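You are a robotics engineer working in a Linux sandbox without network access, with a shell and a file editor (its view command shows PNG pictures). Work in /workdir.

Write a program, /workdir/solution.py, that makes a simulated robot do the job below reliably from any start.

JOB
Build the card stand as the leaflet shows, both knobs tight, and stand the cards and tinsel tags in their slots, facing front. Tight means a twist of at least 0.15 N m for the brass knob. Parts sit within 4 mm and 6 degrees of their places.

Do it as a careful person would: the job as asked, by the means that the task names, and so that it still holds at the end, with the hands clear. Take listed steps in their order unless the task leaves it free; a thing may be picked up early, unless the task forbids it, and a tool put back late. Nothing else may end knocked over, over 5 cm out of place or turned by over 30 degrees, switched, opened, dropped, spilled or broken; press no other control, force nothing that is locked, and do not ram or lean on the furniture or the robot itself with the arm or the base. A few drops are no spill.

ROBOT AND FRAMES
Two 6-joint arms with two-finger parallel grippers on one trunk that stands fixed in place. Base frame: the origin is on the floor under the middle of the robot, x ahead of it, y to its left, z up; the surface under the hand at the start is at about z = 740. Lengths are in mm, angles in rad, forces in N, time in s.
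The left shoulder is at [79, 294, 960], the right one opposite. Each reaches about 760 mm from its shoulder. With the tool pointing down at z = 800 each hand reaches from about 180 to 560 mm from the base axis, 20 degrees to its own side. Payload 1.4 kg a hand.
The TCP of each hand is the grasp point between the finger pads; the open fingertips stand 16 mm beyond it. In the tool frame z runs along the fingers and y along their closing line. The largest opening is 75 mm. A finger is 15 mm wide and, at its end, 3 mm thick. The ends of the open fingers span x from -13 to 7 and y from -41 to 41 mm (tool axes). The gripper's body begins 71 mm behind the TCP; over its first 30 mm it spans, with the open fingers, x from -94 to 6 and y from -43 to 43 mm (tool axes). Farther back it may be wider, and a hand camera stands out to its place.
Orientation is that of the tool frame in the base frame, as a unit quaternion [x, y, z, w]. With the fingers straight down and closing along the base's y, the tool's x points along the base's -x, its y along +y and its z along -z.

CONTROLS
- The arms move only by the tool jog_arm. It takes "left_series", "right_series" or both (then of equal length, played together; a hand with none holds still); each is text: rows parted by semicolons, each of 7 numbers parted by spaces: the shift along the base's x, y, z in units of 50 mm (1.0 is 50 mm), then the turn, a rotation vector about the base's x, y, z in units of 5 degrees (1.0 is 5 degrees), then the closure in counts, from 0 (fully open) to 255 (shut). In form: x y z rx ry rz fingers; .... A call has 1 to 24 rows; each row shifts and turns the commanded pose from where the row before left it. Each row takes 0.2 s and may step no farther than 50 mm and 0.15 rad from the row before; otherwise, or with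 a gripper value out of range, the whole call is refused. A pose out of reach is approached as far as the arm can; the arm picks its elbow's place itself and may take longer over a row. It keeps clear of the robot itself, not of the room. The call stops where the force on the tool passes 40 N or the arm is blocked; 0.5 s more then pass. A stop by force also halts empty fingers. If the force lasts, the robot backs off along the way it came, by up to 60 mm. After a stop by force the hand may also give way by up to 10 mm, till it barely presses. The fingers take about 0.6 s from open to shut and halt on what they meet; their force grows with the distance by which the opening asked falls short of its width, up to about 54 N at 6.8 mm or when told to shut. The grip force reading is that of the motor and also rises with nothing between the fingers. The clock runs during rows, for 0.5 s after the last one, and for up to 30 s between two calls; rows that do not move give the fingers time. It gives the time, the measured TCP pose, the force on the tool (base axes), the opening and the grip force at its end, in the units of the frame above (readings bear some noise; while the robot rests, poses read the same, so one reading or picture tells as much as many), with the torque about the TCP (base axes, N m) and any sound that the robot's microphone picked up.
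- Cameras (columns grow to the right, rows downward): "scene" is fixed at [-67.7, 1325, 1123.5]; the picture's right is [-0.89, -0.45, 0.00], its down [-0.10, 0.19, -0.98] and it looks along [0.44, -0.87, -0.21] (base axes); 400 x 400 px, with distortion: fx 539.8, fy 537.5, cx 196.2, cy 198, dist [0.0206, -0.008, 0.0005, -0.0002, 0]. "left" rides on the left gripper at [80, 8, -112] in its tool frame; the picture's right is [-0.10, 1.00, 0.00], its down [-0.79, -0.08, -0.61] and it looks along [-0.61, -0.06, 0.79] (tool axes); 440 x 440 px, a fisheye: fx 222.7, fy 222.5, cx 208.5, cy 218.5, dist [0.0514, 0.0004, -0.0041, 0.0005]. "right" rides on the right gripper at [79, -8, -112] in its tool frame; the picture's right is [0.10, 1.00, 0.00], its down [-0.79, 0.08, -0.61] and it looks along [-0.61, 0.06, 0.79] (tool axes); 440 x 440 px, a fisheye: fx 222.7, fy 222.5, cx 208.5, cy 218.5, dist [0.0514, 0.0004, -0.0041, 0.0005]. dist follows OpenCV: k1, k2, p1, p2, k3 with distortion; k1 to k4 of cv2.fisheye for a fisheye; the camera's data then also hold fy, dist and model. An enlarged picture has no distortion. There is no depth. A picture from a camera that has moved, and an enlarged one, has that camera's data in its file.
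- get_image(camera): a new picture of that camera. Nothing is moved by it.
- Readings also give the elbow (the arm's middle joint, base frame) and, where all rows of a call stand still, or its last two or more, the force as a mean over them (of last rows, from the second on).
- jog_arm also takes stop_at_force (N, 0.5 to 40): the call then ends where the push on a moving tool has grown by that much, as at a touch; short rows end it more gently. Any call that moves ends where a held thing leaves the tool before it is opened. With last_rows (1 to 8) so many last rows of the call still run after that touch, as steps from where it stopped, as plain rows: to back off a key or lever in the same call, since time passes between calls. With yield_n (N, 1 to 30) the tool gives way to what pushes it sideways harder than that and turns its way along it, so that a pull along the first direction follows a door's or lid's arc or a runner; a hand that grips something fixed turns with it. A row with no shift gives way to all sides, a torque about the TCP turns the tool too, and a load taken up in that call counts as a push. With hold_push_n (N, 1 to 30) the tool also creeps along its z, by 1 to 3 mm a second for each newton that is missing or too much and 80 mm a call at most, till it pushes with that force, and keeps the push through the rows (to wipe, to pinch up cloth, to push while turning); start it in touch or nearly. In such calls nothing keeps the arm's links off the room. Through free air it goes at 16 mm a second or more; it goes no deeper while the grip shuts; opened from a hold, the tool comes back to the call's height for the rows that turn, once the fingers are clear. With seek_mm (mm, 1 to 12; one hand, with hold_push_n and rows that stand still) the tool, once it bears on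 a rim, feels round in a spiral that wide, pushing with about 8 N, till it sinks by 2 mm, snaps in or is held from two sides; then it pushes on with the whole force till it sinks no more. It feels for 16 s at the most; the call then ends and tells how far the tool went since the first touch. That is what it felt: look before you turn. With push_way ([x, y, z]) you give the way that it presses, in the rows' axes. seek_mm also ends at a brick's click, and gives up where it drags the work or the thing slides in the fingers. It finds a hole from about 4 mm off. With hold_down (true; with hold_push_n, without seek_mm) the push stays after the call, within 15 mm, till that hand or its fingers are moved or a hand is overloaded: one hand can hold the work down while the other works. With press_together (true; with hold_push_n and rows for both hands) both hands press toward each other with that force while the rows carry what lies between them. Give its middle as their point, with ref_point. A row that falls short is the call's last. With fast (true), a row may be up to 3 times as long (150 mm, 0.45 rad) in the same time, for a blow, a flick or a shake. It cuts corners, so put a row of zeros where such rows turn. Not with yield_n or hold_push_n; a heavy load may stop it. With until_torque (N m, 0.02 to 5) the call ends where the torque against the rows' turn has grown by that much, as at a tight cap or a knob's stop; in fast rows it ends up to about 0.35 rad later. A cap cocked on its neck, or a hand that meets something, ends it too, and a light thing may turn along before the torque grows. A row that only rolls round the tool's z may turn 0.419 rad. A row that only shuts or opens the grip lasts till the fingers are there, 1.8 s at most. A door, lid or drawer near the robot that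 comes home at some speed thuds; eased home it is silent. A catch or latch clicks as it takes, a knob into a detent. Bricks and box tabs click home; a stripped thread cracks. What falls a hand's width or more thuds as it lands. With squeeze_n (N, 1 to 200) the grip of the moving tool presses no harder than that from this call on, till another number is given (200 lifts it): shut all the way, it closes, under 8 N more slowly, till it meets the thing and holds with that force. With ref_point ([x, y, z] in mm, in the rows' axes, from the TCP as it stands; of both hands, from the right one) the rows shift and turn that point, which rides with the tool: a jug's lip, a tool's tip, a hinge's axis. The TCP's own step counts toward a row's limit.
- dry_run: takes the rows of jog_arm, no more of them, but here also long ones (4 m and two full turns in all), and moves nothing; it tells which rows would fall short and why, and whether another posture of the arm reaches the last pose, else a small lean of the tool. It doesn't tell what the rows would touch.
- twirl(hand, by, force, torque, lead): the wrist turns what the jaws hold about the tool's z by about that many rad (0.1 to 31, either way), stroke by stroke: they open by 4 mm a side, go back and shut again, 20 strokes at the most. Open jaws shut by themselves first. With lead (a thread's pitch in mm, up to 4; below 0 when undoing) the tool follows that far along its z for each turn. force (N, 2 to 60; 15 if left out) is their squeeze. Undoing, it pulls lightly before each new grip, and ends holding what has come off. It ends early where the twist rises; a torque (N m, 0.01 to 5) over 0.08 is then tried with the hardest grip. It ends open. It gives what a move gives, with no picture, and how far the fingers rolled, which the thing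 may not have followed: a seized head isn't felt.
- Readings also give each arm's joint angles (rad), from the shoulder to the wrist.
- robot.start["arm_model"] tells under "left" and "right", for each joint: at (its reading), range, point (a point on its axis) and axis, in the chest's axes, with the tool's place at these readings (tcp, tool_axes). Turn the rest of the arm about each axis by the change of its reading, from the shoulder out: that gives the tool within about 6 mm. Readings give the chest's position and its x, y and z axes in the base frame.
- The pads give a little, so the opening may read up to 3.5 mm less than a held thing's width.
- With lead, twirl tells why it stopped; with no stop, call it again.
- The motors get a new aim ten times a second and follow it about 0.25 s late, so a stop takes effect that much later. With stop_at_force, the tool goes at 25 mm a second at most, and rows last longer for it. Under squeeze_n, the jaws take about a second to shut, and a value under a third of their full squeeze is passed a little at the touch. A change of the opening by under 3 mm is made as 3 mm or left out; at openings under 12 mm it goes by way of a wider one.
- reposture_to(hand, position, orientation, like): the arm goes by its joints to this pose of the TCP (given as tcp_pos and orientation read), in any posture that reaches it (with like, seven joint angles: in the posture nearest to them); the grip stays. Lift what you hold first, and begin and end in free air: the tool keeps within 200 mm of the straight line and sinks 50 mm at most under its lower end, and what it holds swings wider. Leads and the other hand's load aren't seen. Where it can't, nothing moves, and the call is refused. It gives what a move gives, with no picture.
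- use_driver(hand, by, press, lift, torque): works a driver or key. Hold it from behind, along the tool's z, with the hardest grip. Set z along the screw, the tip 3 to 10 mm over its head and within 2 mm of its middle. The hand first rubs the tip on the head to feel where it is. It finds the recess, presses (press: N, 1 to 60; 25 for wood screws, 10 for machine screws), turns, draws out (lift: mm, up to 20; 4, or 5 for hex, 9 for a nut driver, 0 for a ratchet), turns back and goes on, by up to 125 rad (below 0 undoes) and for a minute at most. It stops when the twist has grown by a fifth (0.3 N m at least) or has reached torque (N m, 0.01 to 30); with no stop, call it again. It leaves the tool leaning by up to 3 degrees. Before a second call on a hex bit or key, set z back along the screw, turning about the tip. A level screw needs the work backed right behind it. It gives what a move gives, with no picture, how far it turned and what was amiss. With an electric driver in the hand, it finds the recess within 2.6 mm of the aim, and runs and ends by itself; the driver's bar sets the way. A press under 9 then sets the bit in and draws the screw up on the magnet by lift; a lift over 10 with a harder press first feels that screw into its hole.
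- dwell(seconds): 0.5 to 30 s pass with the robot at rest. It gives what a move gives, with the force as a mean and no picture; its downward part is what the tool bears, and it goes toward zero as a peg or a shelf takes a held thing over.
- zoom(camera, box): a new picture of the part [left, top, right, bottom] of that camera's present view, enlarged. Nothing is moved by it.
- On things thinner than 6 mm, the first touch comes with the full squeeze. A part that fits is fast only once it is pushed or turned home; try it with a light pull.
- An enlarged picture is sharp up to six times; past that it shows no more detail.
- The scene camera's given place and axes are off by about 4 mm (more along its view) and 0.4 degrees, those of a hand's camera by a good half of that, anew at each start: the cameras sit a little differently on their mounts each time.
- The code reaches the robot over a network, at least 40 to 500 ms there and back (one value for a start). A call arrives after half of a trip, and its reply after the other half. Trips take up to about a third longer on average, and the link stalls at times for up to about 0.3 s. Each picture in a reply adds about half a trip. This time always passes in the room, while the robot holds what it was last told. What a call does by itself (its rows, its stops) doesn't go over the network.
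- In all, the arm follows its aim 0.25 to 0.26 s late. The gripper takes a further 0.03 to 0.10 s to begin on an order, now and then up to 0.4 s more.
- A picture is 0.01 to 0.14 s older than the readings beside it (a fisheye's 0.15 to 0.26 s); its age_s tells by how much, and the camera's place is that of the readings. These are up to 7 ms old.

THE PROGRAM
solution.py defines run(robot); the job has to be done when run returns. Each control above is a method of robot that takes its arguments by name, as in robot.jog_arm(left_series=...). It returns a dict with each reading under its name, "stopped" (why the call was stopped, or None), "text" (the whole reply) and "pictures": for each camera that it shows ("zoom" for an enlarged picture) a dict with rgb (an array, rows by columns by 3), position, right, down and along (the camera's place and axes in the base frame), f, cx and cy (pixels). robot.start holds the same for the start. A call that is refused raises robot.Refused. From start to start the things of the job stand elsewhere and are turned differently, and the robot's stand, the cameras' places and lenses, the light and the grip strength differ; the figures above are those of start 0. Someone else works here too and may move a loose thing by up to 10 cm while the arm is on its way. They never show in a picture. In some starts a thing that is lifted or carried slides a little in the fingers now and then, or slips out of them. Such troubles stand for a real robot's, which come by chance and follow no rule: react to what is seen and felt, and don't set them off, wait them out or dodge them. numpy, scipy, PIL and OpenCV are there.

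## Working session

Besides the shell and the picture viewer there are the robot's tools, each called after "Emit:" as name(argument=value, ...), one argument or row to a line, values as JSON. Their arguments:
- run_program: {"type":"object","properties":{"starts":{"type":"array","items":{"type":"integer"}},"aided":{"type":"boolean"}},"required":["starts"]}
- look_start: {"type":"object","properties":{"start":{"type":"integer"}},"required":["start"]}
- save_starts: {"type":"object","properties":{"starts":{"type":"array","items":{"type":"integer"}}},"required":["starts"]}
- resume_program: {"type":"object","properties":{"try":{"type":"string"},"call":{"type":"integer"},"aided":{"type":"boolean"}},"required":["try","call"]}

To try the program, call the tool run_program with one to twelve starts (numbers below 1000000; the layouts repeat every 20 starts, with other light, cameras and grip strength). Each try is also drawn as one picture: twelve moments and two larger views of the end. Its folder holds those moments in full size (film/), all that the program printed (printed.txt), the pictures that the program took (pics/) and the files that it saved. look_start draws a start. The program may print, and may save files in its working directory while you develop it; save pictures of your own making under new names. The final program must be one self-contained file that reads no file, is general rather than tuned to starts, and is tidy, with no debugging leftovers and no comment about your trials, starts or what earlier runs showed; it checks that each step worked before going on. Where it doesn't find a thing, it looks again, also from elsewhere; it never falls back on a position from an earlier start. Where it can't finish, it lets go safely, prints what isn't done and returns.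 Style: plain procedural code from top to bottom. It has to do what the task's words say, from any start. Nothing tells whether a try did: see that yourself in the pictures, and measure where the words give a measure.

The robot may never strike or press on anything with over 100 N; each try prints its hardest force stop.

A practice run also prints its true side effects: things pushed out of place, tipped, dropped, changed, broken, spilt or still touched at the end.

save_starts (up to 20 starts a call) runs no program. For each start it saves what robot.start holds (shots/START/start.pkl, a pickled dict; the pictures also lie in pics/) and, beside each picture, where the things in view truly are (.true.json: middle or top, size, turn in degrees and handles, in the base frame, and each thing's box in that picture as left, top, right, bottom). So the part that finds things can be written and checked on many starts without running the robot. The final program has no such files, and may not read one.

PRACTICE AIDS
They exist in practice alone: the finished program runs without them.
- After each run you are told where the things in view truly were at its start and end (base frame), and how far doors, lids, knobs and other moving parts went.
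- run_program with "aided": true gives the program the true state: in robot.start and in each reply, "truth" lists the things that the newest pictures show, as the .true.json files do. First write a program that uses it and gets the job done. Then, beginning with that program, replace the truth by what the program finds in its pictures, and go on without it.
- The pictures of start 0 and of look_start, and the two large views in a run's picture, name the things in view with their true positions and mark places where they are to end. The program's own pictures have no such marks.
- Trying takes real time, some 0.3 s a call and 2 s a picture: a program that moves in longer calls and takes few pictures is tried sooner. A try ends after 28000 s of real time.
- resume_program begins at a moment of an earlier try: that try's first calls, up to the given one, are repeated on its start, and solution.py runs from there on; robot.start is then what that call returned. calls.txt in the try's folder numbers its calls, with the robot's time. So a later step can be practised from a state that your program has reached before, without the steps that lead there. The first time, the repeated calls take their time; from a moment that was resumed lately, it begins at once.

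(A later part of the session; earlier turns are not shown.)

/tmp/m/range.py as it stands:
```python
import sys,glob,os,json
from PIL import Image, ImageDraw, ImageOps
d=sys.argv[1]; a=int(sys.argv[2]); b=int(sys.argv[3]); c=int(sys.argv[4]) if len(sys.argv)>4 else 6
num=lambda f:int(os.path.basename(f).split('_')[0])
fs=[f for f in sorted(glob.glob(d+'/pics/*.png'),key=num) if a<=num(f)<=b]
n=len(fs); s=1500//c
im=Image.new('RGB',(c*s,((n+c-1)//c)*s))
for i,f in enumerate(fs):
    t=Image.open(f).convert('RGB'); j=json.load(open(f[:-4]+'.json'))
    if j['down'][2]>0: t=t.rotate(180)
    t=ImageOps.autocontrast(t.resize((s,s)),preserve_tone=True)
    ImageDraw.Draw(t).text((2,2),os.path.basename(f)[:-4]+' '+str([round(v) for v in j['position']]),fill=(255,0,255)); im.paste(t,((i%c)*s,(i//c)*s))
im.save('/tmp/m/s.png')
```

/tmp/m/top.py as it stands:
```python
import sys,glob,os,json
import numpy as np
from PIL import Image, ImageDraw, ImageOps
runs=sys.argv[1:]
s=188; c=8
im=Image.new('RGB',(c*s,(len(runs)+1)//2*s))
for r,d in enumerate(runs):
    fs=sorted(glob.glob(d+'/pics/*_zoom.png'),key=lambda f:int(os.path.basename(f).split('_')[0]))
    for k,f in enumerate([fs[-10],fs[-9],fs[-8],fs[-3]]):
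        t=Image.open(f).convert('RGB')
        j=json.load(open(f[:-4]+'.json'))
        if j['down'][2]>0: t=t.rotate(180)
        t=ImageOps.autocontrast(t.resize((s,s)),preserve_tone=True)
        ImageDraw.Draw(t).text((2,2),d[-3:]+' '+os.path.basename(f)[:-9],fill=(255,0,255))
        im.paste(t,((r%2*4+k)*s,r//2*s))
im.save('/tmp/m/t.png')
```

Emit:
run_program(
  starts=[232,252,214,215,216,217,218,219,220,221,222,223],
)

```text
start 232: the program ran to its end; ended at 425 s after 188 calls; force stops 0; side effects: none; picture: runs/069_start232/film.png
truly, at the start (base frame, mm): stand base middle [484.0, 24.0, 768.0], turned -87.0 degrees; stepped side middle [304.0, -377.0, 804.0], turned -92.0 degrees; stepped side middle [384.0, -380.0, 804.0], turned -92.0 degrees; red rail middle [428.0, 299.0, 770.0], turned 0.0 degrees; green rail middle [462.0, 474.0, 763.0], turned -147.0 degrees; blue rail middle [428.0, 247.0, 770.0], turned 0.0 degrees; post middle [287.0, 50.0, 753.0], turned 78.0 degrees; post middle [330.0, 41.0, 753.0], turned 78.0 degrees; top bar middle [428.0, 351.0, 767.0], turned 0.0 degrees; tinsel tag middle [328.0, -255.0, 795.0], turned -92.0 degrees; tinsel tag middle [371.0, -256.0, 795.0], turned -92.0 degrees; tinsel tag middle [457.0, -259.0, 795.0], turned -92.0 degrees; tinsel tag middle [543.0, -262.0, 795.0], turned -92.0 degrees; tinsel tag middle [285.0, -253.0, 795.0], turned -92.0 degrees; tinsel tag middle [414.0, -258.0, 795.0], turned -92.0 degrees; tinsel tag middle [500.0, -260.0, 795.0], turned -92.0 degrees
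truly, at the end (base frame, mm): stand base middle [475.0, 24.0, 768.0], turned -89.0 degrees; stepped side middle [456.0, 193.0, 778.0], turned 2.0 degrees; stepped side middle [384.0, -380.0, 804.0], turned -92.0 degrees; red rail middle [428.0, 299.0, 770.0], turned 0.0 degrees; green rail middle [462.0, 474.0, 763.0], turned -147.0 degrees; blue rail middle [428.0, 247.0, 770.0], turned 0.0 degrees; post middle [287.0, 50.0, 753.0], turned 78.0 degrees; post middle [330.0, 41.0, 753.0], turned 78.0 degrees; top bar middle [428.0, 351.0, 767.0], turned 0.0 degrees; tinsel tag middle [328.0, -255.0, 795.0], turned -92.0 degrees; tinsel tag middle [371.0, -256.0, 795.0], turned -92.0 degrees; tinsel tag middle [457.0, -259.0, 795.0], turned -92.0 degrees; tinsel tag middle [543.0, -262.0, 795.0], turned -92.0 degrees; tinsel tag middle [285.0, -253.0, 795.0], turned -92.0 degrees; tinsel tag middle [414.0, -258.0, 795.0], turned -92.0 degrees; tinsel tag middle [500.0, -260.0, 795.0], turned -92.0 degrees
side 0: stopped in row 11 (left hand): the held thing left the tool; the commanded pose is now the measured one
side 0: cannot find the side 0
side 0: the right hand did not shut on what it should
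side 0: the left hand did not shut on what it should
side 0: the left hand did not shut on what it should
side 0: the side 0 is not where it was
side 0: the side 0 is not where it was
side 0: the left hand did not shut on what it should
side 0: the left hand did not shut on what it should
side 0: the left hand did not shut on what it should
Not done: side 0, side 1, red rail, green rail, blue rail, post 0, post 1, bar, knob 0, knob 1, winter card, navy card, yellow card, tag 0, tag 3, tag 5, tag 1, tag 2, tag 4, tag 6

start 252: the program ran to its end; ended at 1398 s after 681 calls; force stops 0; side effects: none; picture: runs/069_start252/film.png
truly, at the start (base frame, mm): stand base middle [484.0, 24.0, 768.0], turned -87.0 degrees; stepped side middle [304.0, -377.0, 804.0], turned -92.0 degrees; stepped side middle [384.0, -380.0, 804.0], turned -92.0 degrees; red rail middle [428.0, 299.0, 770.0], turned 0.0 degrees; green rail middle [463.0, 474.0, 763.0], turned -147.0 degrees; blue rail middle [428.0, 247.0, 770.0], turned 0.0 degrees; post middle [287.0, 50.0, 753.0], turned 78.0 degrees; post middle [330.0, 41.0, 753.0], turned 78.0 degrees; top bar middle [428.0, 351.0, 767.0], turned 0.0 degrees; tinsel tag middle [328.0, -255.0, 795.0], turned -92.0 degrees; tinsel tag middle [371.0, -256.0, 795.0], turned -92.0 degrees; tinsel tag middle [457.0, -259.0, 795.0], turned -92.0 degrees; tinsel tag middle [543.0, -262.0, 795.0], turned -92.0 degrees; tinsel tag middle [285.0, -253.0, 795.0], turned -92.0 degrees; tinsel tag middle [414.0, -258.0, 795.0], turned -92.0 degrees; tinsel tag middle [500.0, -261.0, 795.0], turned -92.0 degrees
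truly, at the end (base frame, mm): stand base middle [474.0, 23.0, 768.0], turned -89.0 degrees; stepped side middle [454.0, 141.0, 806.0], turned 1.0 degrees; stepped side middle [457.0, -95.0, 806.0], turned 1.0 degrees; red rail middle [416.0, 22.0, 787.0], turned -89.0 degrees; green rail middle [455.0, 23.0, 825.0], turned 91.0 degrees; blue rail middle [495.0, 23.0, 863.0], turned -89.0 degrees; post middle [538.0, 172.0, 865.0], turned -91.0 degrees; post middle [542.0, -124.0, 865.0], turned 1.0 degrees; top bar middle [541.0, 23.0, 946.0], turned -89.0 degrees; tinsel tag middle [328.0, -255.0, 795.0], turned -92.0 degrees; tinsel tag middle [371.0, -256.0, 795.0], turned -92.0 degrees; tinsel tag middle [457.0, -259.0, 795.0], turned -92.0 degrees; tinsel tag middle [543.0, -262.0, 795.0], turned -92.0 degrees; tinsel tag middle [285.0, -253.0, 795.0], turned -92.0 degrees; tinsel tag middle [414.0, -258.0, 795.0], turned -92.0 degrees; tinsel tag middle [500.0, -261.0, 795.0], turned -92.0 degrees
post 1: the post 1 does not go in
knob 1: the knob 1 is not on its stud
knob 1: cannot find the knob 1
knob 1: no grip on the knob 1
knob 1: no grip on the knob 1
knob 1: no grip on the knob 1
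knob 1: cannot find the knob 1
knob 1: no grip on the knob 1
knob 1: no grip on the knob 1
knob 1: no grip on the knob 1
knob 1: no grip on the knob 1
Not done: knob 1, winter card, navy card, yellow card, tag 0, tag 3, tag 5, tag 1, tag 2, tag 4, tag 6

start 214: the program ran to its end; ended at 2260 s after 1100 calls; force stops 0; side effects: none; picture: runs/069_start214/film.png
truly, at the start (base frame, mm): stand base middle [596.0, -41.0, 768.0], turned -93.0 degrees; stepped side middle [393.0, -436.0, 804.0], turned -89.0 degrees; stepped side middle [473.0, -435.0, 804.0], turned -89.0 degrees; red rail middle [539.0, 252.0, 770.0], turned 2.0 degrees; green rail middle [519.0, 386.0, 765.0], turned 21.0 degrees; blue rail middle [541.0, 200.0, 770.0], turned 2.0 degrees; post middle [375.0, 15.0, 753.0], turned 95.0 degrees; post middle [419.0, 19.0, 753.0], turned 95.0 degrees; top bar middle [537.0, 304.0, 767.0], turned 2.0 degrees; tinsel tag middle [412.0, -312.0, 795.0], turned -89.0 degrees; tinsel tag middle [455.0, -312.0, 795.0], turned -89.0 degrees; tinsel tag middle [541.0, -311.0, 795.0], turned -89.0 degrees; tinsel tag middle [626.0, -310.0, 795.0], turned -89.0 degrees; tinsel tag middle [369.0, -313.0, 795.0], turned -89.0 degrees; tinsel tag middle [498.0, -312.0, 795.0], turned -89.0 degrees; tinsel tag middle [584.0, -311.0, 795.0], turned -89.0 degrees
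truly, at the end (base frame, mm): stand base middle [509.0, -41.0, 768.0], turned -86.0 degrees; stepped side middle [483.0, 75.0, 806.0], turned 4.0 degrees; stepped side middle [498.0, -160.0, 806.0], turned 4.0 degrees; red rail middle [450.0, -45.0, 787.0], turned -86.0 degrees; green rail middle [490.0, -43.0, 825.0], turned -86.0 degrees; blue rail middle [530.0, -39.0, 863.0], turned -86.0 degrees; post middle [565.0, 111.0, 865.0], turned -87.0 degrees; post middle [584.0, -185.0, 865.0], turned -178.0 degrees; top bar middle [575.0, -38.0, 946.0], turned -87.0 degrees; tinsel tag middle [437.0, 73.0, 835.0], turned -86.0 degrees; tinsel tag middle [442.0, -5.0, 835.0], turned -86.0 degrees; tinsel tag middle [447.0, -85.0, 835.0], turned -86.0 degrees; tinsel tag middle [453.0, -164.0, 835.0], turned -86.0 degrees; tinsel tag middle [479.0, 35.0, 873.0], turned -86.0 degrees; tinsel tag middle [484.0, -43.0, 873.0], turned -86.0 degrees; tinsel tag middle [489.0, -123.0, 873.0], turned -86.0 degrees
The stand is built and all cards and tags are in.

start 215: the program ran to its end; ended at 2413 s after 1177 calls; force stops 0; side effects: none; picture: runs/069_start215/film.png
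truly, at the start (base frame, mm): stand base middle [546.0, 135.0, 768.0], turned -84.0 degrees; stepped side middle [350.0, -232.0, 804.0], turned -92.0 degrees; stepped side middle [430.0, -235.0, 804.0], turned -92.0 degrees; red rail middle [478.0, 449.0, 770.0], turned 0.0 degrees; green rail middle [523.0, 642.0, 753.0], turned 10.0 degrees; blue rail middle [478.0, 397.0, 770.0], turned 0.0 degrees; post middle [343.0, 216.0, 753.0], turned 85.0 degrees; post middle [387.0, 212.0, 753.0], turned 85.0 degrees; top bar middle [478.0, 501.0, 767.0], turned 0.0 degrees; tinsel tag middle [375.0, -110.0, 795.0], turned -92.0 degrees; tinsel tag middle [418.0, -112.0, 795.0], turned -92.0 degrees; tinsel tag middle [504.0, -115.0, 795.0], turned -92.0 degrees; tinsel tag middle [590.0, -118.0, 795.0], turned -92.0 degrees; tinsel tag middle [332.0, -108.0, 795.0], turned -92.0 degrees; tinsel tag middle [461.0, -113.0, 795.0], turned -92.0 degrees; tinsel tag middle [547.0, -117.0, 795.0], turned -92.0 degrees
truly, at the end (base frame, mm): stand base middle [480.0, 137.0, 768.0], turned -90.0 degrees; stepped side middle [461.0, 255.0, 806.0], turned 0.0 degrees; stepped side middle [462.0, 19.0, 806.0], turned 0.0 degrees; red rail middle [422.0, 137.0, 787.0], turned -90.0 degrees; green rail middle [462.0, 137.0, 825.0], turned -90.0 degrees; blue rail middle [502.0, 136.0, 863.0], turned -90.0 degrees; post middle [546.0, 285.0, 865.0], turned -1.0 degrees; post middle [546.0, -11.0, 865.0], turned -91.0 degrees; top bar middle [546.0, 137.0, 946.0], turned 90.0 degrees; tinsel tag middle [416.0, 256.0, 835.0], turned -90.0 degrees; tinsel tag middle [416.0, 178.0, 835.0], turned -90.0 degrees; tinsel tag middle [416.0, 98.0, 835.0], turned -90.0 degrees;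 tinsel tag middle [416.0, 20.0, 835.0], turned -90.0 degrees; tinsel tag middle [455.0, 216.0, 873.0], turned -90.0 degrees; tinsel tag middle [456.0, 137.0, 873.0], turned -90.0 degrees; tinsel tag middle [456.0, 58.0, 873.0], turned -90.0 degrees
green rail: the green rail is not where it was
base: the red rail had to be pressed down
base: the red rail had to be pressed down
The stand is built and all cards and tags are in.

start 216: the program ran to its end; ended at 2498 s after 1305 calls; force stops 0; side effects: none; picture: runs/069_start216/film.png
truly, at the start (base frame, mm): stand base middle [478.0, 71.0, 768.0], turned -86.0 degrees; stepped side middle [298.0, -334.0, 804.0], turned -91.0 degrees; stepped side middle [378.0, -335.0, 804.0], turned -91.0 degrees; red rail middle [419.0, 350.0, 770.0], turned -1.0 degrees; green rail middle [393.0, 490.0, 764.0], turned -12.0 degrees; blue rail middle [418.0, 298.0, 770.0], turned -1.0 degrees; post middle [250.0, 80.0, 753.0], turned 90.0 degrees; post middle [294.0, 81.0, 753.0], turned 90.0 degrees; top bar middle [419.0, 402.0, 767.0], turned -1.0 degrees; tinsel tag middle [321.0, -211.0, 795.0], turned -91.0 degrees; tinsel tag middle [363.0, -212.0, 795.0], turned -91.0 degrees; tinsel tag middle [449.0, -213.0, 795.0], turned -91.0 degrees; tinsel tag middle [535.0, -215.0, 795.0], turned -91.0 degrees; tinsel tag middle [277.0, -210.0, 795.0], turned -91.0 degrees; tinsel tag middle [407.0, -213.0, 795.0], turned -91.0 degrees; tinsel tag middle [492.0, -214.0, 795.0], turned -91.0 degrees
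truly, at the end (base frame, mm): stand base middle [451.0, 71.0, 768.0], turned -89.0 degrees; stepped side middle [431.0, 189.0, 806.0], turned 1.0 degrees; stepped side middle [434.0, -47.0, 806.0], turned 1.0 degrees; red rail middle [392.0, 71.0, 787.0], turned -89.0 degrees; green rail middle [433.0, 70.0, 825.0], turned -89.0 degrees; blue rail middle [473.0, 71.0, 863.0], turned -89.0 degrees; post middle [515.0, 219.0, 865.0], turned -91.0 degrees; post middle [518.0, -77.0, 865.0], turned -2.0 degrees; top bar middle [516.0, 71.0, 946.0], turned -89.0 degrees; tinsel tag middle [384.0, 189.0, 835.0], turned -89.0 degrees; tinsel tag middle [385.0, 111.0, 835.0], turned -89.0 degrees; tinsel tag middle [386.0, 31.0, 835.0], turned -89.0 degrees; tinsel tag middle [387.0, -49.0, 835.0], turned -89.0 degrees; tinsel tag middle [425.0, 149.0, 873.0], turned -89.0 degrees; tinsel tag middle [426.0, 70.0, 873.0], turned -89.0 degrees; tinsel tag middle [427.0, -9.0, 873.0], turned -89.0 degrees
knob 0: stopped in row 3 (left hand): the held thing left the tool; the commanded pose is now the measured one
tag 2: no grip on the tag 2
tag 2: no grip on the tag 2
The stand is built and all cards and tags are in.

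start 217: the program ran to its end; ended at 2354 s after 1158 calls; force stops 0; side effects: none; picture: runs/069_start217/film.png
truly, at the start (base frame, mm): stand base middle [519.0, -41.0, 768.0], turned -103.0 degrees; stepped side middle [343.0, -437.0, 804.0], turned -90.0 degrees; stepped side middle [423.0, -436.0, 804.0], turned -90.0 degrees; red rail middle [478.0, 249.0, 770.0], turned 0.0 degrees; green rail middle [478.0, 353.0, 770.0], turned 0.0 degrees; blue rail middle [478.0, 197.0, 770.0], turned 0.0 degrees; post middle [305.0, -4.0, 753.0], turned 92.0 degrees; post middle [349.0, -2.0, 753.0], turned 92.0 degrees; top bar middle [478.0, 301.0, 767.0], turned 0.0 degrees; tinsel tag middle [363.0, -314.0, 795.0], turned -90.0 degrees; tinsel tag middle [406.0, -313.0, 795.0], turned -90.0 degrees; tinsel tag middle [492.0, -313.0, 795.0], turned -90.0 degrees; tinsel tag middle [578.0, -313.0, 795.0], turned -90.0 degrees; tinsel tag middle [320.0, -314.0, 795.0], turned -90.0 degrees; tinsel tag middle [449.0, -313.0, 795.0], turned -90.0 degrees; tinsel tag middle [535.0, -313.0, 795.0], turned -90.0 degrees
truly, at the end (base frame, mm): stand base middle [476.0, -42.0, 768.0], turned -90.0 degrees; stepped side middle [459.0, 76.0, 806.0], turned 0.0 degrees; stepped side middle [457.0, -160.0, 806.0], turned 0.0 degrees; red rail middle [418.0, -42.0, 787.0], turned -90.0 degrees; green rail middle [458.0, -42.0, 825.0], turned -90.0 degrees; blue rail middle [498.0, -42.0, 863.0], turned -90.0 degrees; post middle [542.0, 105.0, 865.0], turned -92.0 degrees; post middle [541.0, -190.0, 865.0], turned -2.0 degrees; top bar middle [541.0, -43.0, 946.0], turned -90.0 degrees; tinsel tag middle [413.0, 76.0, 835.0], turned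 -90.0 degrees; tinsel tag middle [412.0, -3.0, 835.0], turned -90.0 degrees; tinsel tag middle [411.0, -82.0, 835.0], turned -90.0 degrees; tinsel tag middle [411.0, -160.0, 835.0], turned -90.0 degrees; tinsel tag middle [452.0, 37.0, 873.0], turned -90.0 degrees; tinsel tag middle [452.0, -42.0, 873.0], turned -90.0 degrees; tinsel tag middle [451.0, -122.0, 873.0], turned -90.0 degrees
bar: the left hand does not get to its grip
The stand is built and all cards and tags are in.

start 218: the program ran to its end; ended at 2013 s after 984 calls; force stops 0; side effects: none; picture: runs/069_start218/film.png
truly, at the start (base frame, mm): stand base middle [437.0, 104.0, 768.0], turned -88.0 degrees; stepped side middle [238.0, -275.0, 804.0], turned -94.0 degrees; stepped side middle [318.0, -280.0, 804.0], turned -94.0 degrees; red rail middle [375.0, 399.0, 770.0], turned 3.0 degrees; green rail middle [369.0, 503.0, 770.0], turned 3.0 degrees; blue rail middle [378.0, 347.0, 770.0], turned 3.0 degrees; post middle [222.0, 133.0, 753.0], turned 90.0 degrees; post middle [266.0, 133.0, 753.0], turned 90.0 degrees; top bar middle [372.0, 451.0, 767.0], turned 3.0 degrees; tinsel tag middle [267.0, -153.0, 795.0], turned -94.0 degrees; tinsel tag middle [310.0, -156.0, 795.0], turned -94.0 degrees; tinsel tag middle [396.0, -162.0, 795.0], turned -94.0 degrees; tinsel tag middle [482.0, -168.0, 795.0], turned -94.0 degrees; tinsel tag middle [224.0, -150.0, 795.0], turned -94.0 degrees; tinsel tag middle [353.0, -159.0, 795.0], turned -94.0 degrees; tinsel tag middle [439.0, -165.0, 795.0], turned -94.0 degrees
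truly, at the end (base frame, mm): stand base middle [437.0, 104.0, 768.0], turned -88.0 degrees; stepped side middle [414.0, 221.0, 806.0], turned 2.0 degrees; stepped side middle [423.0, -14.0, 806.0], turned 2.0 degrees; red rail middle [379.0, 102.0, 787.0], turned -88.0 degrees; green rail middle [418.0, 103.0, 825.0], turned -88.0 degrees; blue rail middle [459.0, 105.0, 863.0], turned -88.0 degrees; post middle [497.0, 254.0, 865.0], turned 91.0 degrees; post middle [509.0, -41.0, 865.0], turned 0.0 degrees; top bar middle [504.0, 106.0, 946.0], turned 92.0 degrees; tinsel tag middle [368.0, 221.0, 835.0], turned -88.0 degrees; tinsel tag middle [371.0, 141.0, 835.0], turned -88.0 degrees; tinsel tag middle [374.0, 63.0, 835.0], turned -88.0 degrees; tinsel tag middle [377.0, -17.0, 835.0], turned -88.0 degrees; tinsel tag middle [409.0, 181.0, 873.0], turned -88.0 degrees; tinsel tag middle [412.0, 103.0, 873.0], turned -88.0 degrees; tinsel tag middle [415.0, 24.0, 873.0], turned -88.0 degrees
The stand is built and all cards and tags are in.

start 219: the program ran to its end; ended at 2478 s after 1067 calls; force stops 0; side effects: none; picture: runs/069_start219/film.png
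truly, at the start (base frame, mm): stand base middle [407.0, -16.0, 768.0], turned -95.0 degrees; stepped side middle [261.0, -392.0, 804.0], turned -88.0 degrees; stepped side middle [341.0, -389.0, 804.0], turned -88.0 degrees; red rail middle [378.0, 289.0, 770.0], turned -9.0 degrees; green rail middle [404.0, 471.0, 764.0], turned -156.0 degrees; blue rail middle [370.0, 237.0, 770.0], turned -9.0 degrees; post middle [199.0, 35.0, 753.0], turned 87.0 degrees; post middle [243.0, 32.0, 753.0], turned 87.0 degrees; top bar middle [386.0, 340.0, 767.0], turned -9.0 degrees; tinsel tag middle [276.0, -268.0, 795.0], turned -88.0 degrees; tinsel tag middle [319.0, -266.0, 795.0], turned -88.0 degrees; tinsel tag middle [405.0, -263.0, 795.0], turned -88.0 degrees; tinsel tag middle [491.0, -259.0, 795.0], turned -88.0 degrees; tinsel tag middle [233.0, -270.0, 795.0], turned -88.0 degrees; tinsel tag middle [362.0, -265.0, 795.0], turned -88.0 degrees; tinsel tag middle [448.0, -261.0, 795.0], turned -88.0 degrees
truly, at the end (base frame, mm): stand base middle [406.0, -17.0, 768.0], turned -94.0 degrees; stepped side middle [397.0, 103.0, 806.0], turned -4.0 degrees; stepped side middle [379.0, -133.0, 806.0], turned -4.0 degrees; red rail middle [348.0, -13.0, 787.0], turned -94.0 degrees; green rail middle [388.0, -15.0, 825.0], turned 86.0 degrees; blue rail middle [428.0, -17.0, 863.0], turned -94.0 degrees; post middle [483.0, 126.0, 865.0], turned -96.0 degrees; post middle [461.0, -169.0, 865.0], turned -6.0 degrees; top bar middle [472.0, -21.0, 946.0], turned -94.0 degrees; tinsel tag middle [350.0, 105.0, 835.0], turned -94.0 degrees; tinsel tag middle [345.0, 28.0, 835.0], turned -94.0 degrees; tinsel tag middle [339.0, -52.0, 835.0], turned -94.0 degrees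; tinsel tag middle [333.0, -130.0, 835.0], turned -94.0 degrees; tinsel tag middle [388.0, 64.0, 873.0], turned -94.0 degrees; tinsel tag middle [382.0, -15.0, 873.0], turned -94.0 degrees; tinsel tag middle [376.0, -95.0, 873.0], turned -94.0 degrees
The stand is built and all cards and tags are in.

start 220: the program ran to its end; ended at 2181 s after 1067 calls; force stops 0; side effects: none; picture: runs/069_start220/film.png
truly, at the start (base frame, mm): stand base middle [522.0, 12.0, 768.0], turned -99.0 degrees; stepped side middle [323.0, -377.0, 804.0], turned -93.0 degrees; stepped side middle [403.0, -381.0, 804.0], turned -93.0 degrees; red rail middle [465.0, 295.0, 770.0], turned -1.0 degrees; green rail middle [444.0, 491.0, 759.0], turned 40.0 degrees; blue rail middle [346.0, 83.0, 773.0], turned -101.0 degrees; post middle [298.0, 29.0, 753.0], turned 170.0 degrees; post middle [342.0, 28.0, 753.0], turned -176.0 degrees; top bar middle [466.0, 347.0, 767.0], turned -1.0 degrees; tinsel tag middle [350.0, -255.0, 795.0], turned -93.0 degrees; tinsel tag middle [393.0, -258.0, 795.0], turned -93.0 degrees; tinsel tag middle [479.0, -263.0, 795.0], turned -93.0 degrees; tinsel tag middle [565.0, -267.0, 795.0], turned -93.0 degrees; tinsel tag middle [307.0, -253.0, 795.0], turned -93.0 degrees; tinsel tag middle [436.0, -260.0, 795.0], turned -93.0 degrees; tinsel tag middle [522.0, -265.0, 795.0], turned -93.0 degrees
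truly, at the end (base frame, mm): stand base middle [465.0, 10.0, 768.0], turned -91.0 degrees; stepped side middle [448.0, 128.0, 806.0], turned 0.0 degrees; stepped side middle [445.0, -108.0, 806.0], turned 0.0 degrees; red rail middle [406.0, 10.0, 787.0], turned -91.0 degrees; green rail middle [446.0, 9.0, 825.0], turned -91.0 degrees; blue rail middle [487.0, 10.0, 863.0], turned -91.0 degrees; post middle [532.0, 157.0, 865.0], turned -92.0 degrees; post middle [529.0, -139.0, 865.0], turned -3.0 degrees; top bar middle [530.0, 8.0, 946.0], turned -90.0 degrees; tinsel tag middle [401.0, 129.0, 835.0], turned -91.0 degrees; tinsel tag middle [400.0, 49.0, 835.0], turned -91.0 degrees; tinsel tag middle [399.0, -29.0, 835.0], turned -91.0 degrees; tinsel tag middle [399.0, -109.0, 835.0], turned -91.0 degrees; tinsel tag middle [441.0, 88.0, 873.0], turned -91.0 degrees; tinsel tag middle [440.0, 9.0, 873.0], turned -91.0 degrees; tinsel tag middle [439.0, -70.0, 873.0], turned -91.0 degrees
navy card: the left hand does not get to its grip
The stand is built and all cards and tags are in.

start 221: the program ran to its end; ended at 2609 s after 1248 calls; force stops 0; side effects: none; picture: runs/069_start221/film.png
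truly, at the start (base frame, mm): stand base middle [553.0, -62.0, 768.0], turned -93.0 degrees; stepped side middle [394.0, -438.0, 804.0], turned -91.0 degrees; stepped side middle [474.0, -439.0, 804.0], turned -91.0 degrees; red rail middle [503.0, 249.0, 770.0], turned -1.0 degrees; green rail middle [546.0, 427.0, 753.0], turned -16.0 degrees; blue rail middle [538.0, 132.0, 751.0], turned -4.0 degrees; post middle [341.0, 10.0, 753.0], turned 89.0 degrees; post middle [385.0, 9.0, 753.0], turned 89.0 degrees; top bar middle [504.0, 301.0, 767.0], turned -1.0 degrees; tinsel tag middle [416.0, -315.0, 795.0], turned -91.0 degrees; tinsel tag middle [459.0, -316.0, 795.0], turned -91.0 degrees; tinsel tag middle [545.0, -318.0, 795.0], turned -91.0 degrees; tinsel tag middle [631.0, -319.0, 795.0], turned -91.0 degrees; tinsel tag middle [373.0, -315.0, 795.0], turned -91.0 degrees; tinsel tag middle [502.0, -317.0, 795.0], turned -91.0 degrees; tinsel tag middle [588.0, -318.0, 795.0], turned -91.0 degrees
truly, at the end (base frame, mm): stand base middle [482.0, -65.0, 768.0], turned -89.0 degrees; stepped side middle [463.0, 53.0, 806.0], turned 1.0 degrees; stepped side middle [466.0, -183.0, 806.0], turned 1.0 degrees; red rail middle [424.0, -66.0, 787.0], turned -89.0 degrees; green rail middle [464.0, -65.0, 825.0], turned -89.0 degrees; blue rail middle [504.0, -64.0, 863.0], turned -89.0 degrees; post middle [547.0, 84.0, 865.0], turned -91.0 degrees; post middle [550.0, -212.0, 865.0], turned 179.0 degrees; top bar middle [548.0, -64.0, 946.0], turned -90.0 degrees; tinsel tag middle [417.0, 53.0, 835.0], turned -89.0 degrees; tinsel tag middle [417.0, -27.0, 835.0], turned -89.0 degrees; tinsel tag middle [418.0, -106.0, 835.0], turned -89.0 degrees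; tinsel tag middle [419.0, -184.0, 835.0], turned -89.0 degrees; tinsel tag middle [457.0, 14.0, 873.0], turned -89.0 degrees; tinsel tag middle [458.0, -65.0, 873.0], turned -89.0 degrees; tinsel tag middle [459.0, -144.0, 873.0], turned -89.0 degrees
post 1: stopped in row 10 (left hand): the held thing left the tool; the commanded pose is now the measured one
post 1: the left hand does not get to its grip
yellow card: the yellow card does not go in
The stand is built and all cards and tags are in.

start 222: the program ran to its end; ended at 2744 s after 1152 calls; force stops 0; side effects: none; picture: runs/069_start222/film.png
truly, at the start (base frame, mm): stand base middle [552.0, -75.0, 768.0], turned -93.0 degrees; stepped side middle [393.0, -438.0, 804.0], turned -90.0 degrees; stepped side middle [473.0, -438.0, 804.0], turned -90.0 degrees; red rail middle [520.0, 253.0, 770.0], turned 11.0 degrees; green rail middle [493.0, 442.0, 759.0], turned 159.0 degrees; blue rail middle [530.0, 202.0, 770.0], turned 11.0 degrees; post middle [357.0, 4.0, 753.0], turned 95.0 degrees; post middle [401.0, 8.0, 753.0], turned 95.0 degrees; top bar middle [510.0, 304.0, 767.0], turned 11.0 degrees; tinsel tag middle [413.0, -315.0, 795.0], turned -90.0 degrees; tinsel tag middle [456.0, -315.0, 795.0], turned -90.0 degrees; tinsel tag middle [542.0, -315.0, 795.0], turned -90.0 degrees; tinsel tag middle [628.0, -315.0, 795.0], turned -90.0 degrees; tinsel tag middle [370.0, -315.0, 795.0], turned -90.0 degrees; tinsel tag middle [499.0, -315.0, 795.0], turned -90.0 degrees; tinsel tag middle [585.0, -315.0, 795.0], turned -90.0 degrees
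truly, at the end (base frame, mm): stand base middle [494.0, -75.0, 768.0], turned -89.0 degrees; stepped side middle [474.0, 42.0, 806.0], turned 1.0 degrees; stepped side middle [477.0, -194.0, 806.0], turned 1.0 degrees; red rail middle [435.0, -77.0, 787.0], turned -89.0 degrees; green rail middle [475.0, -75.0, 825.0], turned 91.0 degrees; blue rail middle [516.0, -75.0, 863.0], turned -89.0 degrees; post middle [558.0, 74.0, 865.0], turned -91.0 degrees; post middle [561.0, -222.0, 865.0], turned 179.0 degrees; top bar middle [560.0, -75.0, 946.0], turned -90.0 degrees; tinsel tag middle [427.0, 42.0, 835.0], turned -89.0 degrees; tinsel tag middle [428.0, -38.0, 835.0], turned -89.0 degrees; tinsel tag middle [429.0, -117.0, 835.0], turned -89.0 degrees; tinsel tag middle [430.0, -195.0, 835.0], turned -89.0 degrees; tinsel tag middle [468.0, 3.0, 873.0], turned -89.0 degrees; tinsel tag middle [469.0, -75.0, 873.0], turned -89.0 degrees; tinsel tag middle [470.0, -154.0, 873.0], turned -89.0 degrees
The stand is built and all cards and tags are in.

start 223: the program ran to its end; ended at 2523 s after 1236 calls; force stops 0; side effects: none; picture: runs/069_start223/film.png
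truly, at the start (base frame, mm): stand base middle [578.0, 101.0, 768.0], turned -81.0 degrees; stepped side middle [393.0, -288.0, 804.0], turned -90.0 degrees; stepped side middle [473.0, -288.0, 804.0], turned -90.0 degrees; red rail middle [533.0, 398.0, 770.0], turned 2.0 degrees; green rail middle [529.0, 502.0, 770.0], turned 2.0 degrees; blue rail middle [570.0, 359.0, 770.0], turned 1.0 degrees; post middle [341.0, 133.0, 753.0], turned 88.0 degrees; post middle [385.0, 132.0, 753.0], turned 88.0 degrees; top bar middle [531.0, 450.0, 767.0], turned 2.0 degrees; tinsel tag middle [413.0, -165.0, 795.0], turned -90.0 degrees; tinsel tag middle [456.0, -165.0, 795.0], turned -90.0 degrees; tinsel tag middle [542.0, -165.0, 795.0], turned -90.0 degrees; tinsel tag middle [628.0, -165.0, 795.0], turned -90.0 degrees; tinsel tag middle [370.0, -165.0, 795.0], turned -90.0 degrees; tinsel tag middle [499.0, -165.0, 795.0], turned -90.0 degrees; tinsel tag middle [585.0, -165.0, 795.0], turned -90.0 degrees
truly, at the end (base frame, mm): stand base middle [490.0, 103.0, 768.0], turned -91.0 degrees; stepped side middle [474.0, 222.0, 806.0], turned -1.0 degrees; stepped side middle [470.0, -15.0, 806.0], turned -1.0 degrees; red rail middle [432.0, 105.0, 787.0], turned -91.0 degrees; green rail middle [472.0, 103.0, 825.0], turned -91.0 degrees; blue rail middle [512.0, 102.0, 863.0], turned -91.0 degrees; post middle [559.0, 250.0, 865.0], turned -92.0 degrees; post middle [553.0, -46.0, 865.0], turned -3.0 degrees; top bar middle [556.0, 103.0, 946.0], turned -91.0 degrees; tinsel tag middle [428.0, 224.0, 835.0], turned -91.0 degrees; tinsel tag middle [426.0, 145.0, 835.0], turned -91.0 degrees; tinsel tag middle [425.0, 66.0, 835.0], turned -91.0 degrees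; tinsel tag middle [423.0, -13.0, 835.0], turned -91.0 degrees; tinsel tag middle [467.0, 181.0, 873.0], turned -91.0 degrees; tinsel tag middle [466.0, 103.0, 873.0], turned -91.0 degrees; tinsel tag middle [464.0, 25.0, 873.0], turned -91.0 degrees
base: the red rail had to be pressed down
The stand is built and all cards and tags are in.
```

```bash
cd /workdir; cd runs; ls 069_start252/pics/*.png | sed 's#.*/##' | sort -n | awk -F_ '$1>540' | head -50 | tr '\n' ' '; python3 /tmp/m/range.py 069_start252 585 680 6
```

```text
543_zoom.png 544_zoom.png 561_zoom.png 562_zoom.png 563_zoom.png 587_zoom.png 588_zoom.png 607_zoom.png 608_zoom.png 609_zoom.png 623_zoom.png 630_zoom.png 632_zoom.png 633_zoom.png 636_zoom.png 637_zoom.png 646_zoom.png 647_zoom.png 655_zoom.png 656_zoom.png 659_zoom.png 661_zoom.png 663_zoom.png 666_zoom.png 667_zoom.png 668_zoom.png 677_right.png 679_zoom.png 682_zoom.png 686_left.png 687_left.png 689_right.png 691_zoom.png 694_zoom.png 696_zoom.png 698_zoom.png 699_right.png 700_zoom.png 702_zoom.png 704_zoom.png 705_zoom.png 706_zoom.png 708_zoom.png 710_zoom.png 711_right.png 713_zoom.png 715_zoom.png 717_zoom.png 720_left.png 723_left.png 
```

View /tmp/m/s.png

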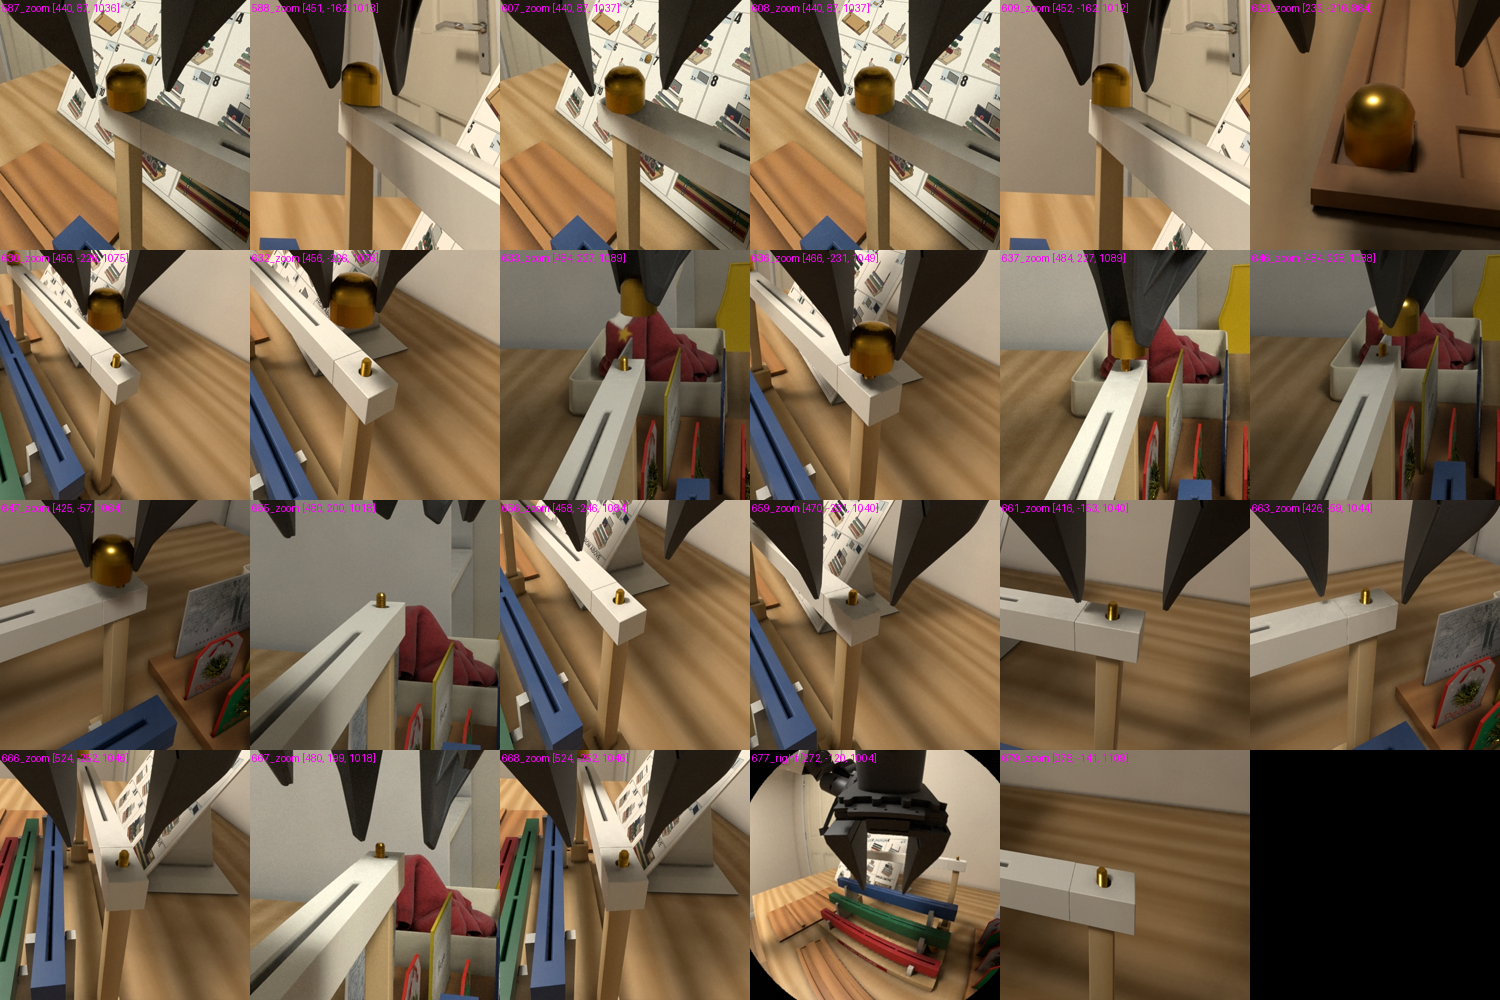

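```bash
cd /workdir/runs; md5sum ../solution.py; ls -d 069_*; R="069_start21* 069_start22*"; python3 /tmp/m/top.py $R; python3 /tmp/m/knobs.py $R; ls -la /tmp/m/t.png /tmp/m/k.png
```

```text
d88f7ab4bfa4714c7caa8bc125353b1b  ../solution.py
069_start214
069_start215
069_start216
069_start217
069_start218
069_start219
069_start220
069_start221
069_start222
069_start223
069_start232
069_start252
214 377 566 12 [ 451. -260. 1066.] 1043.6 | 214 409 565 12 [ 450.   26. 1005.] 462.6 | 214 609 762 9 [502. 168. 998.] 929.1 | 214 621 763 12 [ 546. -322. 1000.] 437.9 | 
215 374 555 12 [ 482.  -62. 1002.] 872.5 | 215 405 554 12 [ 466.  182. 1033.] 412.0 | 215 577 776 13 [ 401.  293. 1019.] 755.4 | 215 608 777 14 [ 514. -154. 1002.] 460.5 | 
216 394 626 14 [ 471. -113. 1038.] 818.1 | 216 406 670 21 [ 438.  117. 1034.] 412.3 | 216 702 951 16 [ 466.  267. 1045.] 951.6 | 216 732 952 17 [ 486. -210. 1038.] 424.2 | 
217 460 637 10 [ 516. -232. 1024.] 864.8 | 217 471 636 13 [ 425.   20. 1010.] 455.7 | 217 660 824 12 [ 440.  138. 1040.] 915.1 | 217 692 825 12 [ 512. -318. 1043.] 431.5 | 
218 323 481 11 [ 448. -264. 1043.] 977.5 | 218 353 480 10 [ 444.  129. 1033.] 424.7 | 218 506 704 13 [ 432. -343. 1020.] 757.6 | 218 537 703 13 [ 367.  -66. 1004.] 514.6 | 
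219 371 540 12 [ 483. -237. 1015.] 882.3 | 219 401 539 12 [ 391.   33. 1039.] 414.0 | 219 582 751 11 [ 430.  162. 1061.] 812.2 | 219 612 752 10 [ 473. -282. 1068.] 460.2 | 
220 369 543 12 [ 495. -188.  993.] 889.2 | 220 402 542 12 [ 440.   59. 1037.] 431.5 | 220 565 728 12 [ 478.  197. 1068.] 880.3 | 220 598 729 12 [ 500. -274. 1038.] 449.2 | 
221 466 623 9 [ 549. -255. 1001.] 856.4 | 221 477 622 12 [ 427.    2. 1008.] 459.4 | 221 665 822 9 [ 453.  121. 1017.] 981.2 | 221 676 807 11 [ 501. -337. 1039.] 447.4 | 
222 418 568 8 [ 506. -268.  991.] 960.8 | 222 430 567 9 [ 428.    2. 1006.] 455.7 | 222 468 567 8 [ 428.    2. 1006.] 455.7 | 222 602 782 13 [ 504.  134. 1072.] 930.2 | 222 631 783 13 [ 527. -360. 1002.] 438.7 | 
223 431 599 11 [ 510. -210. 1016.] 921.5 | 223 483 598 9 [ 499.  124. 1039.] 415.8 | 223 631 822 13 [ 420.  283. 1027.] 799.0 | 223 663 823 9 [ 519. -189.  999.] 462.9 | 223 687 823 11 [ 519. -189.  999.] 462.9 | 
-rw-r--r-- 1 agent agent  843286 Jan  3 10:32 /tmp/m/k.png
-rw-r--r-- 1 agent agent 2431610 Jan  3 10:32 /tmp/m/t.png
```

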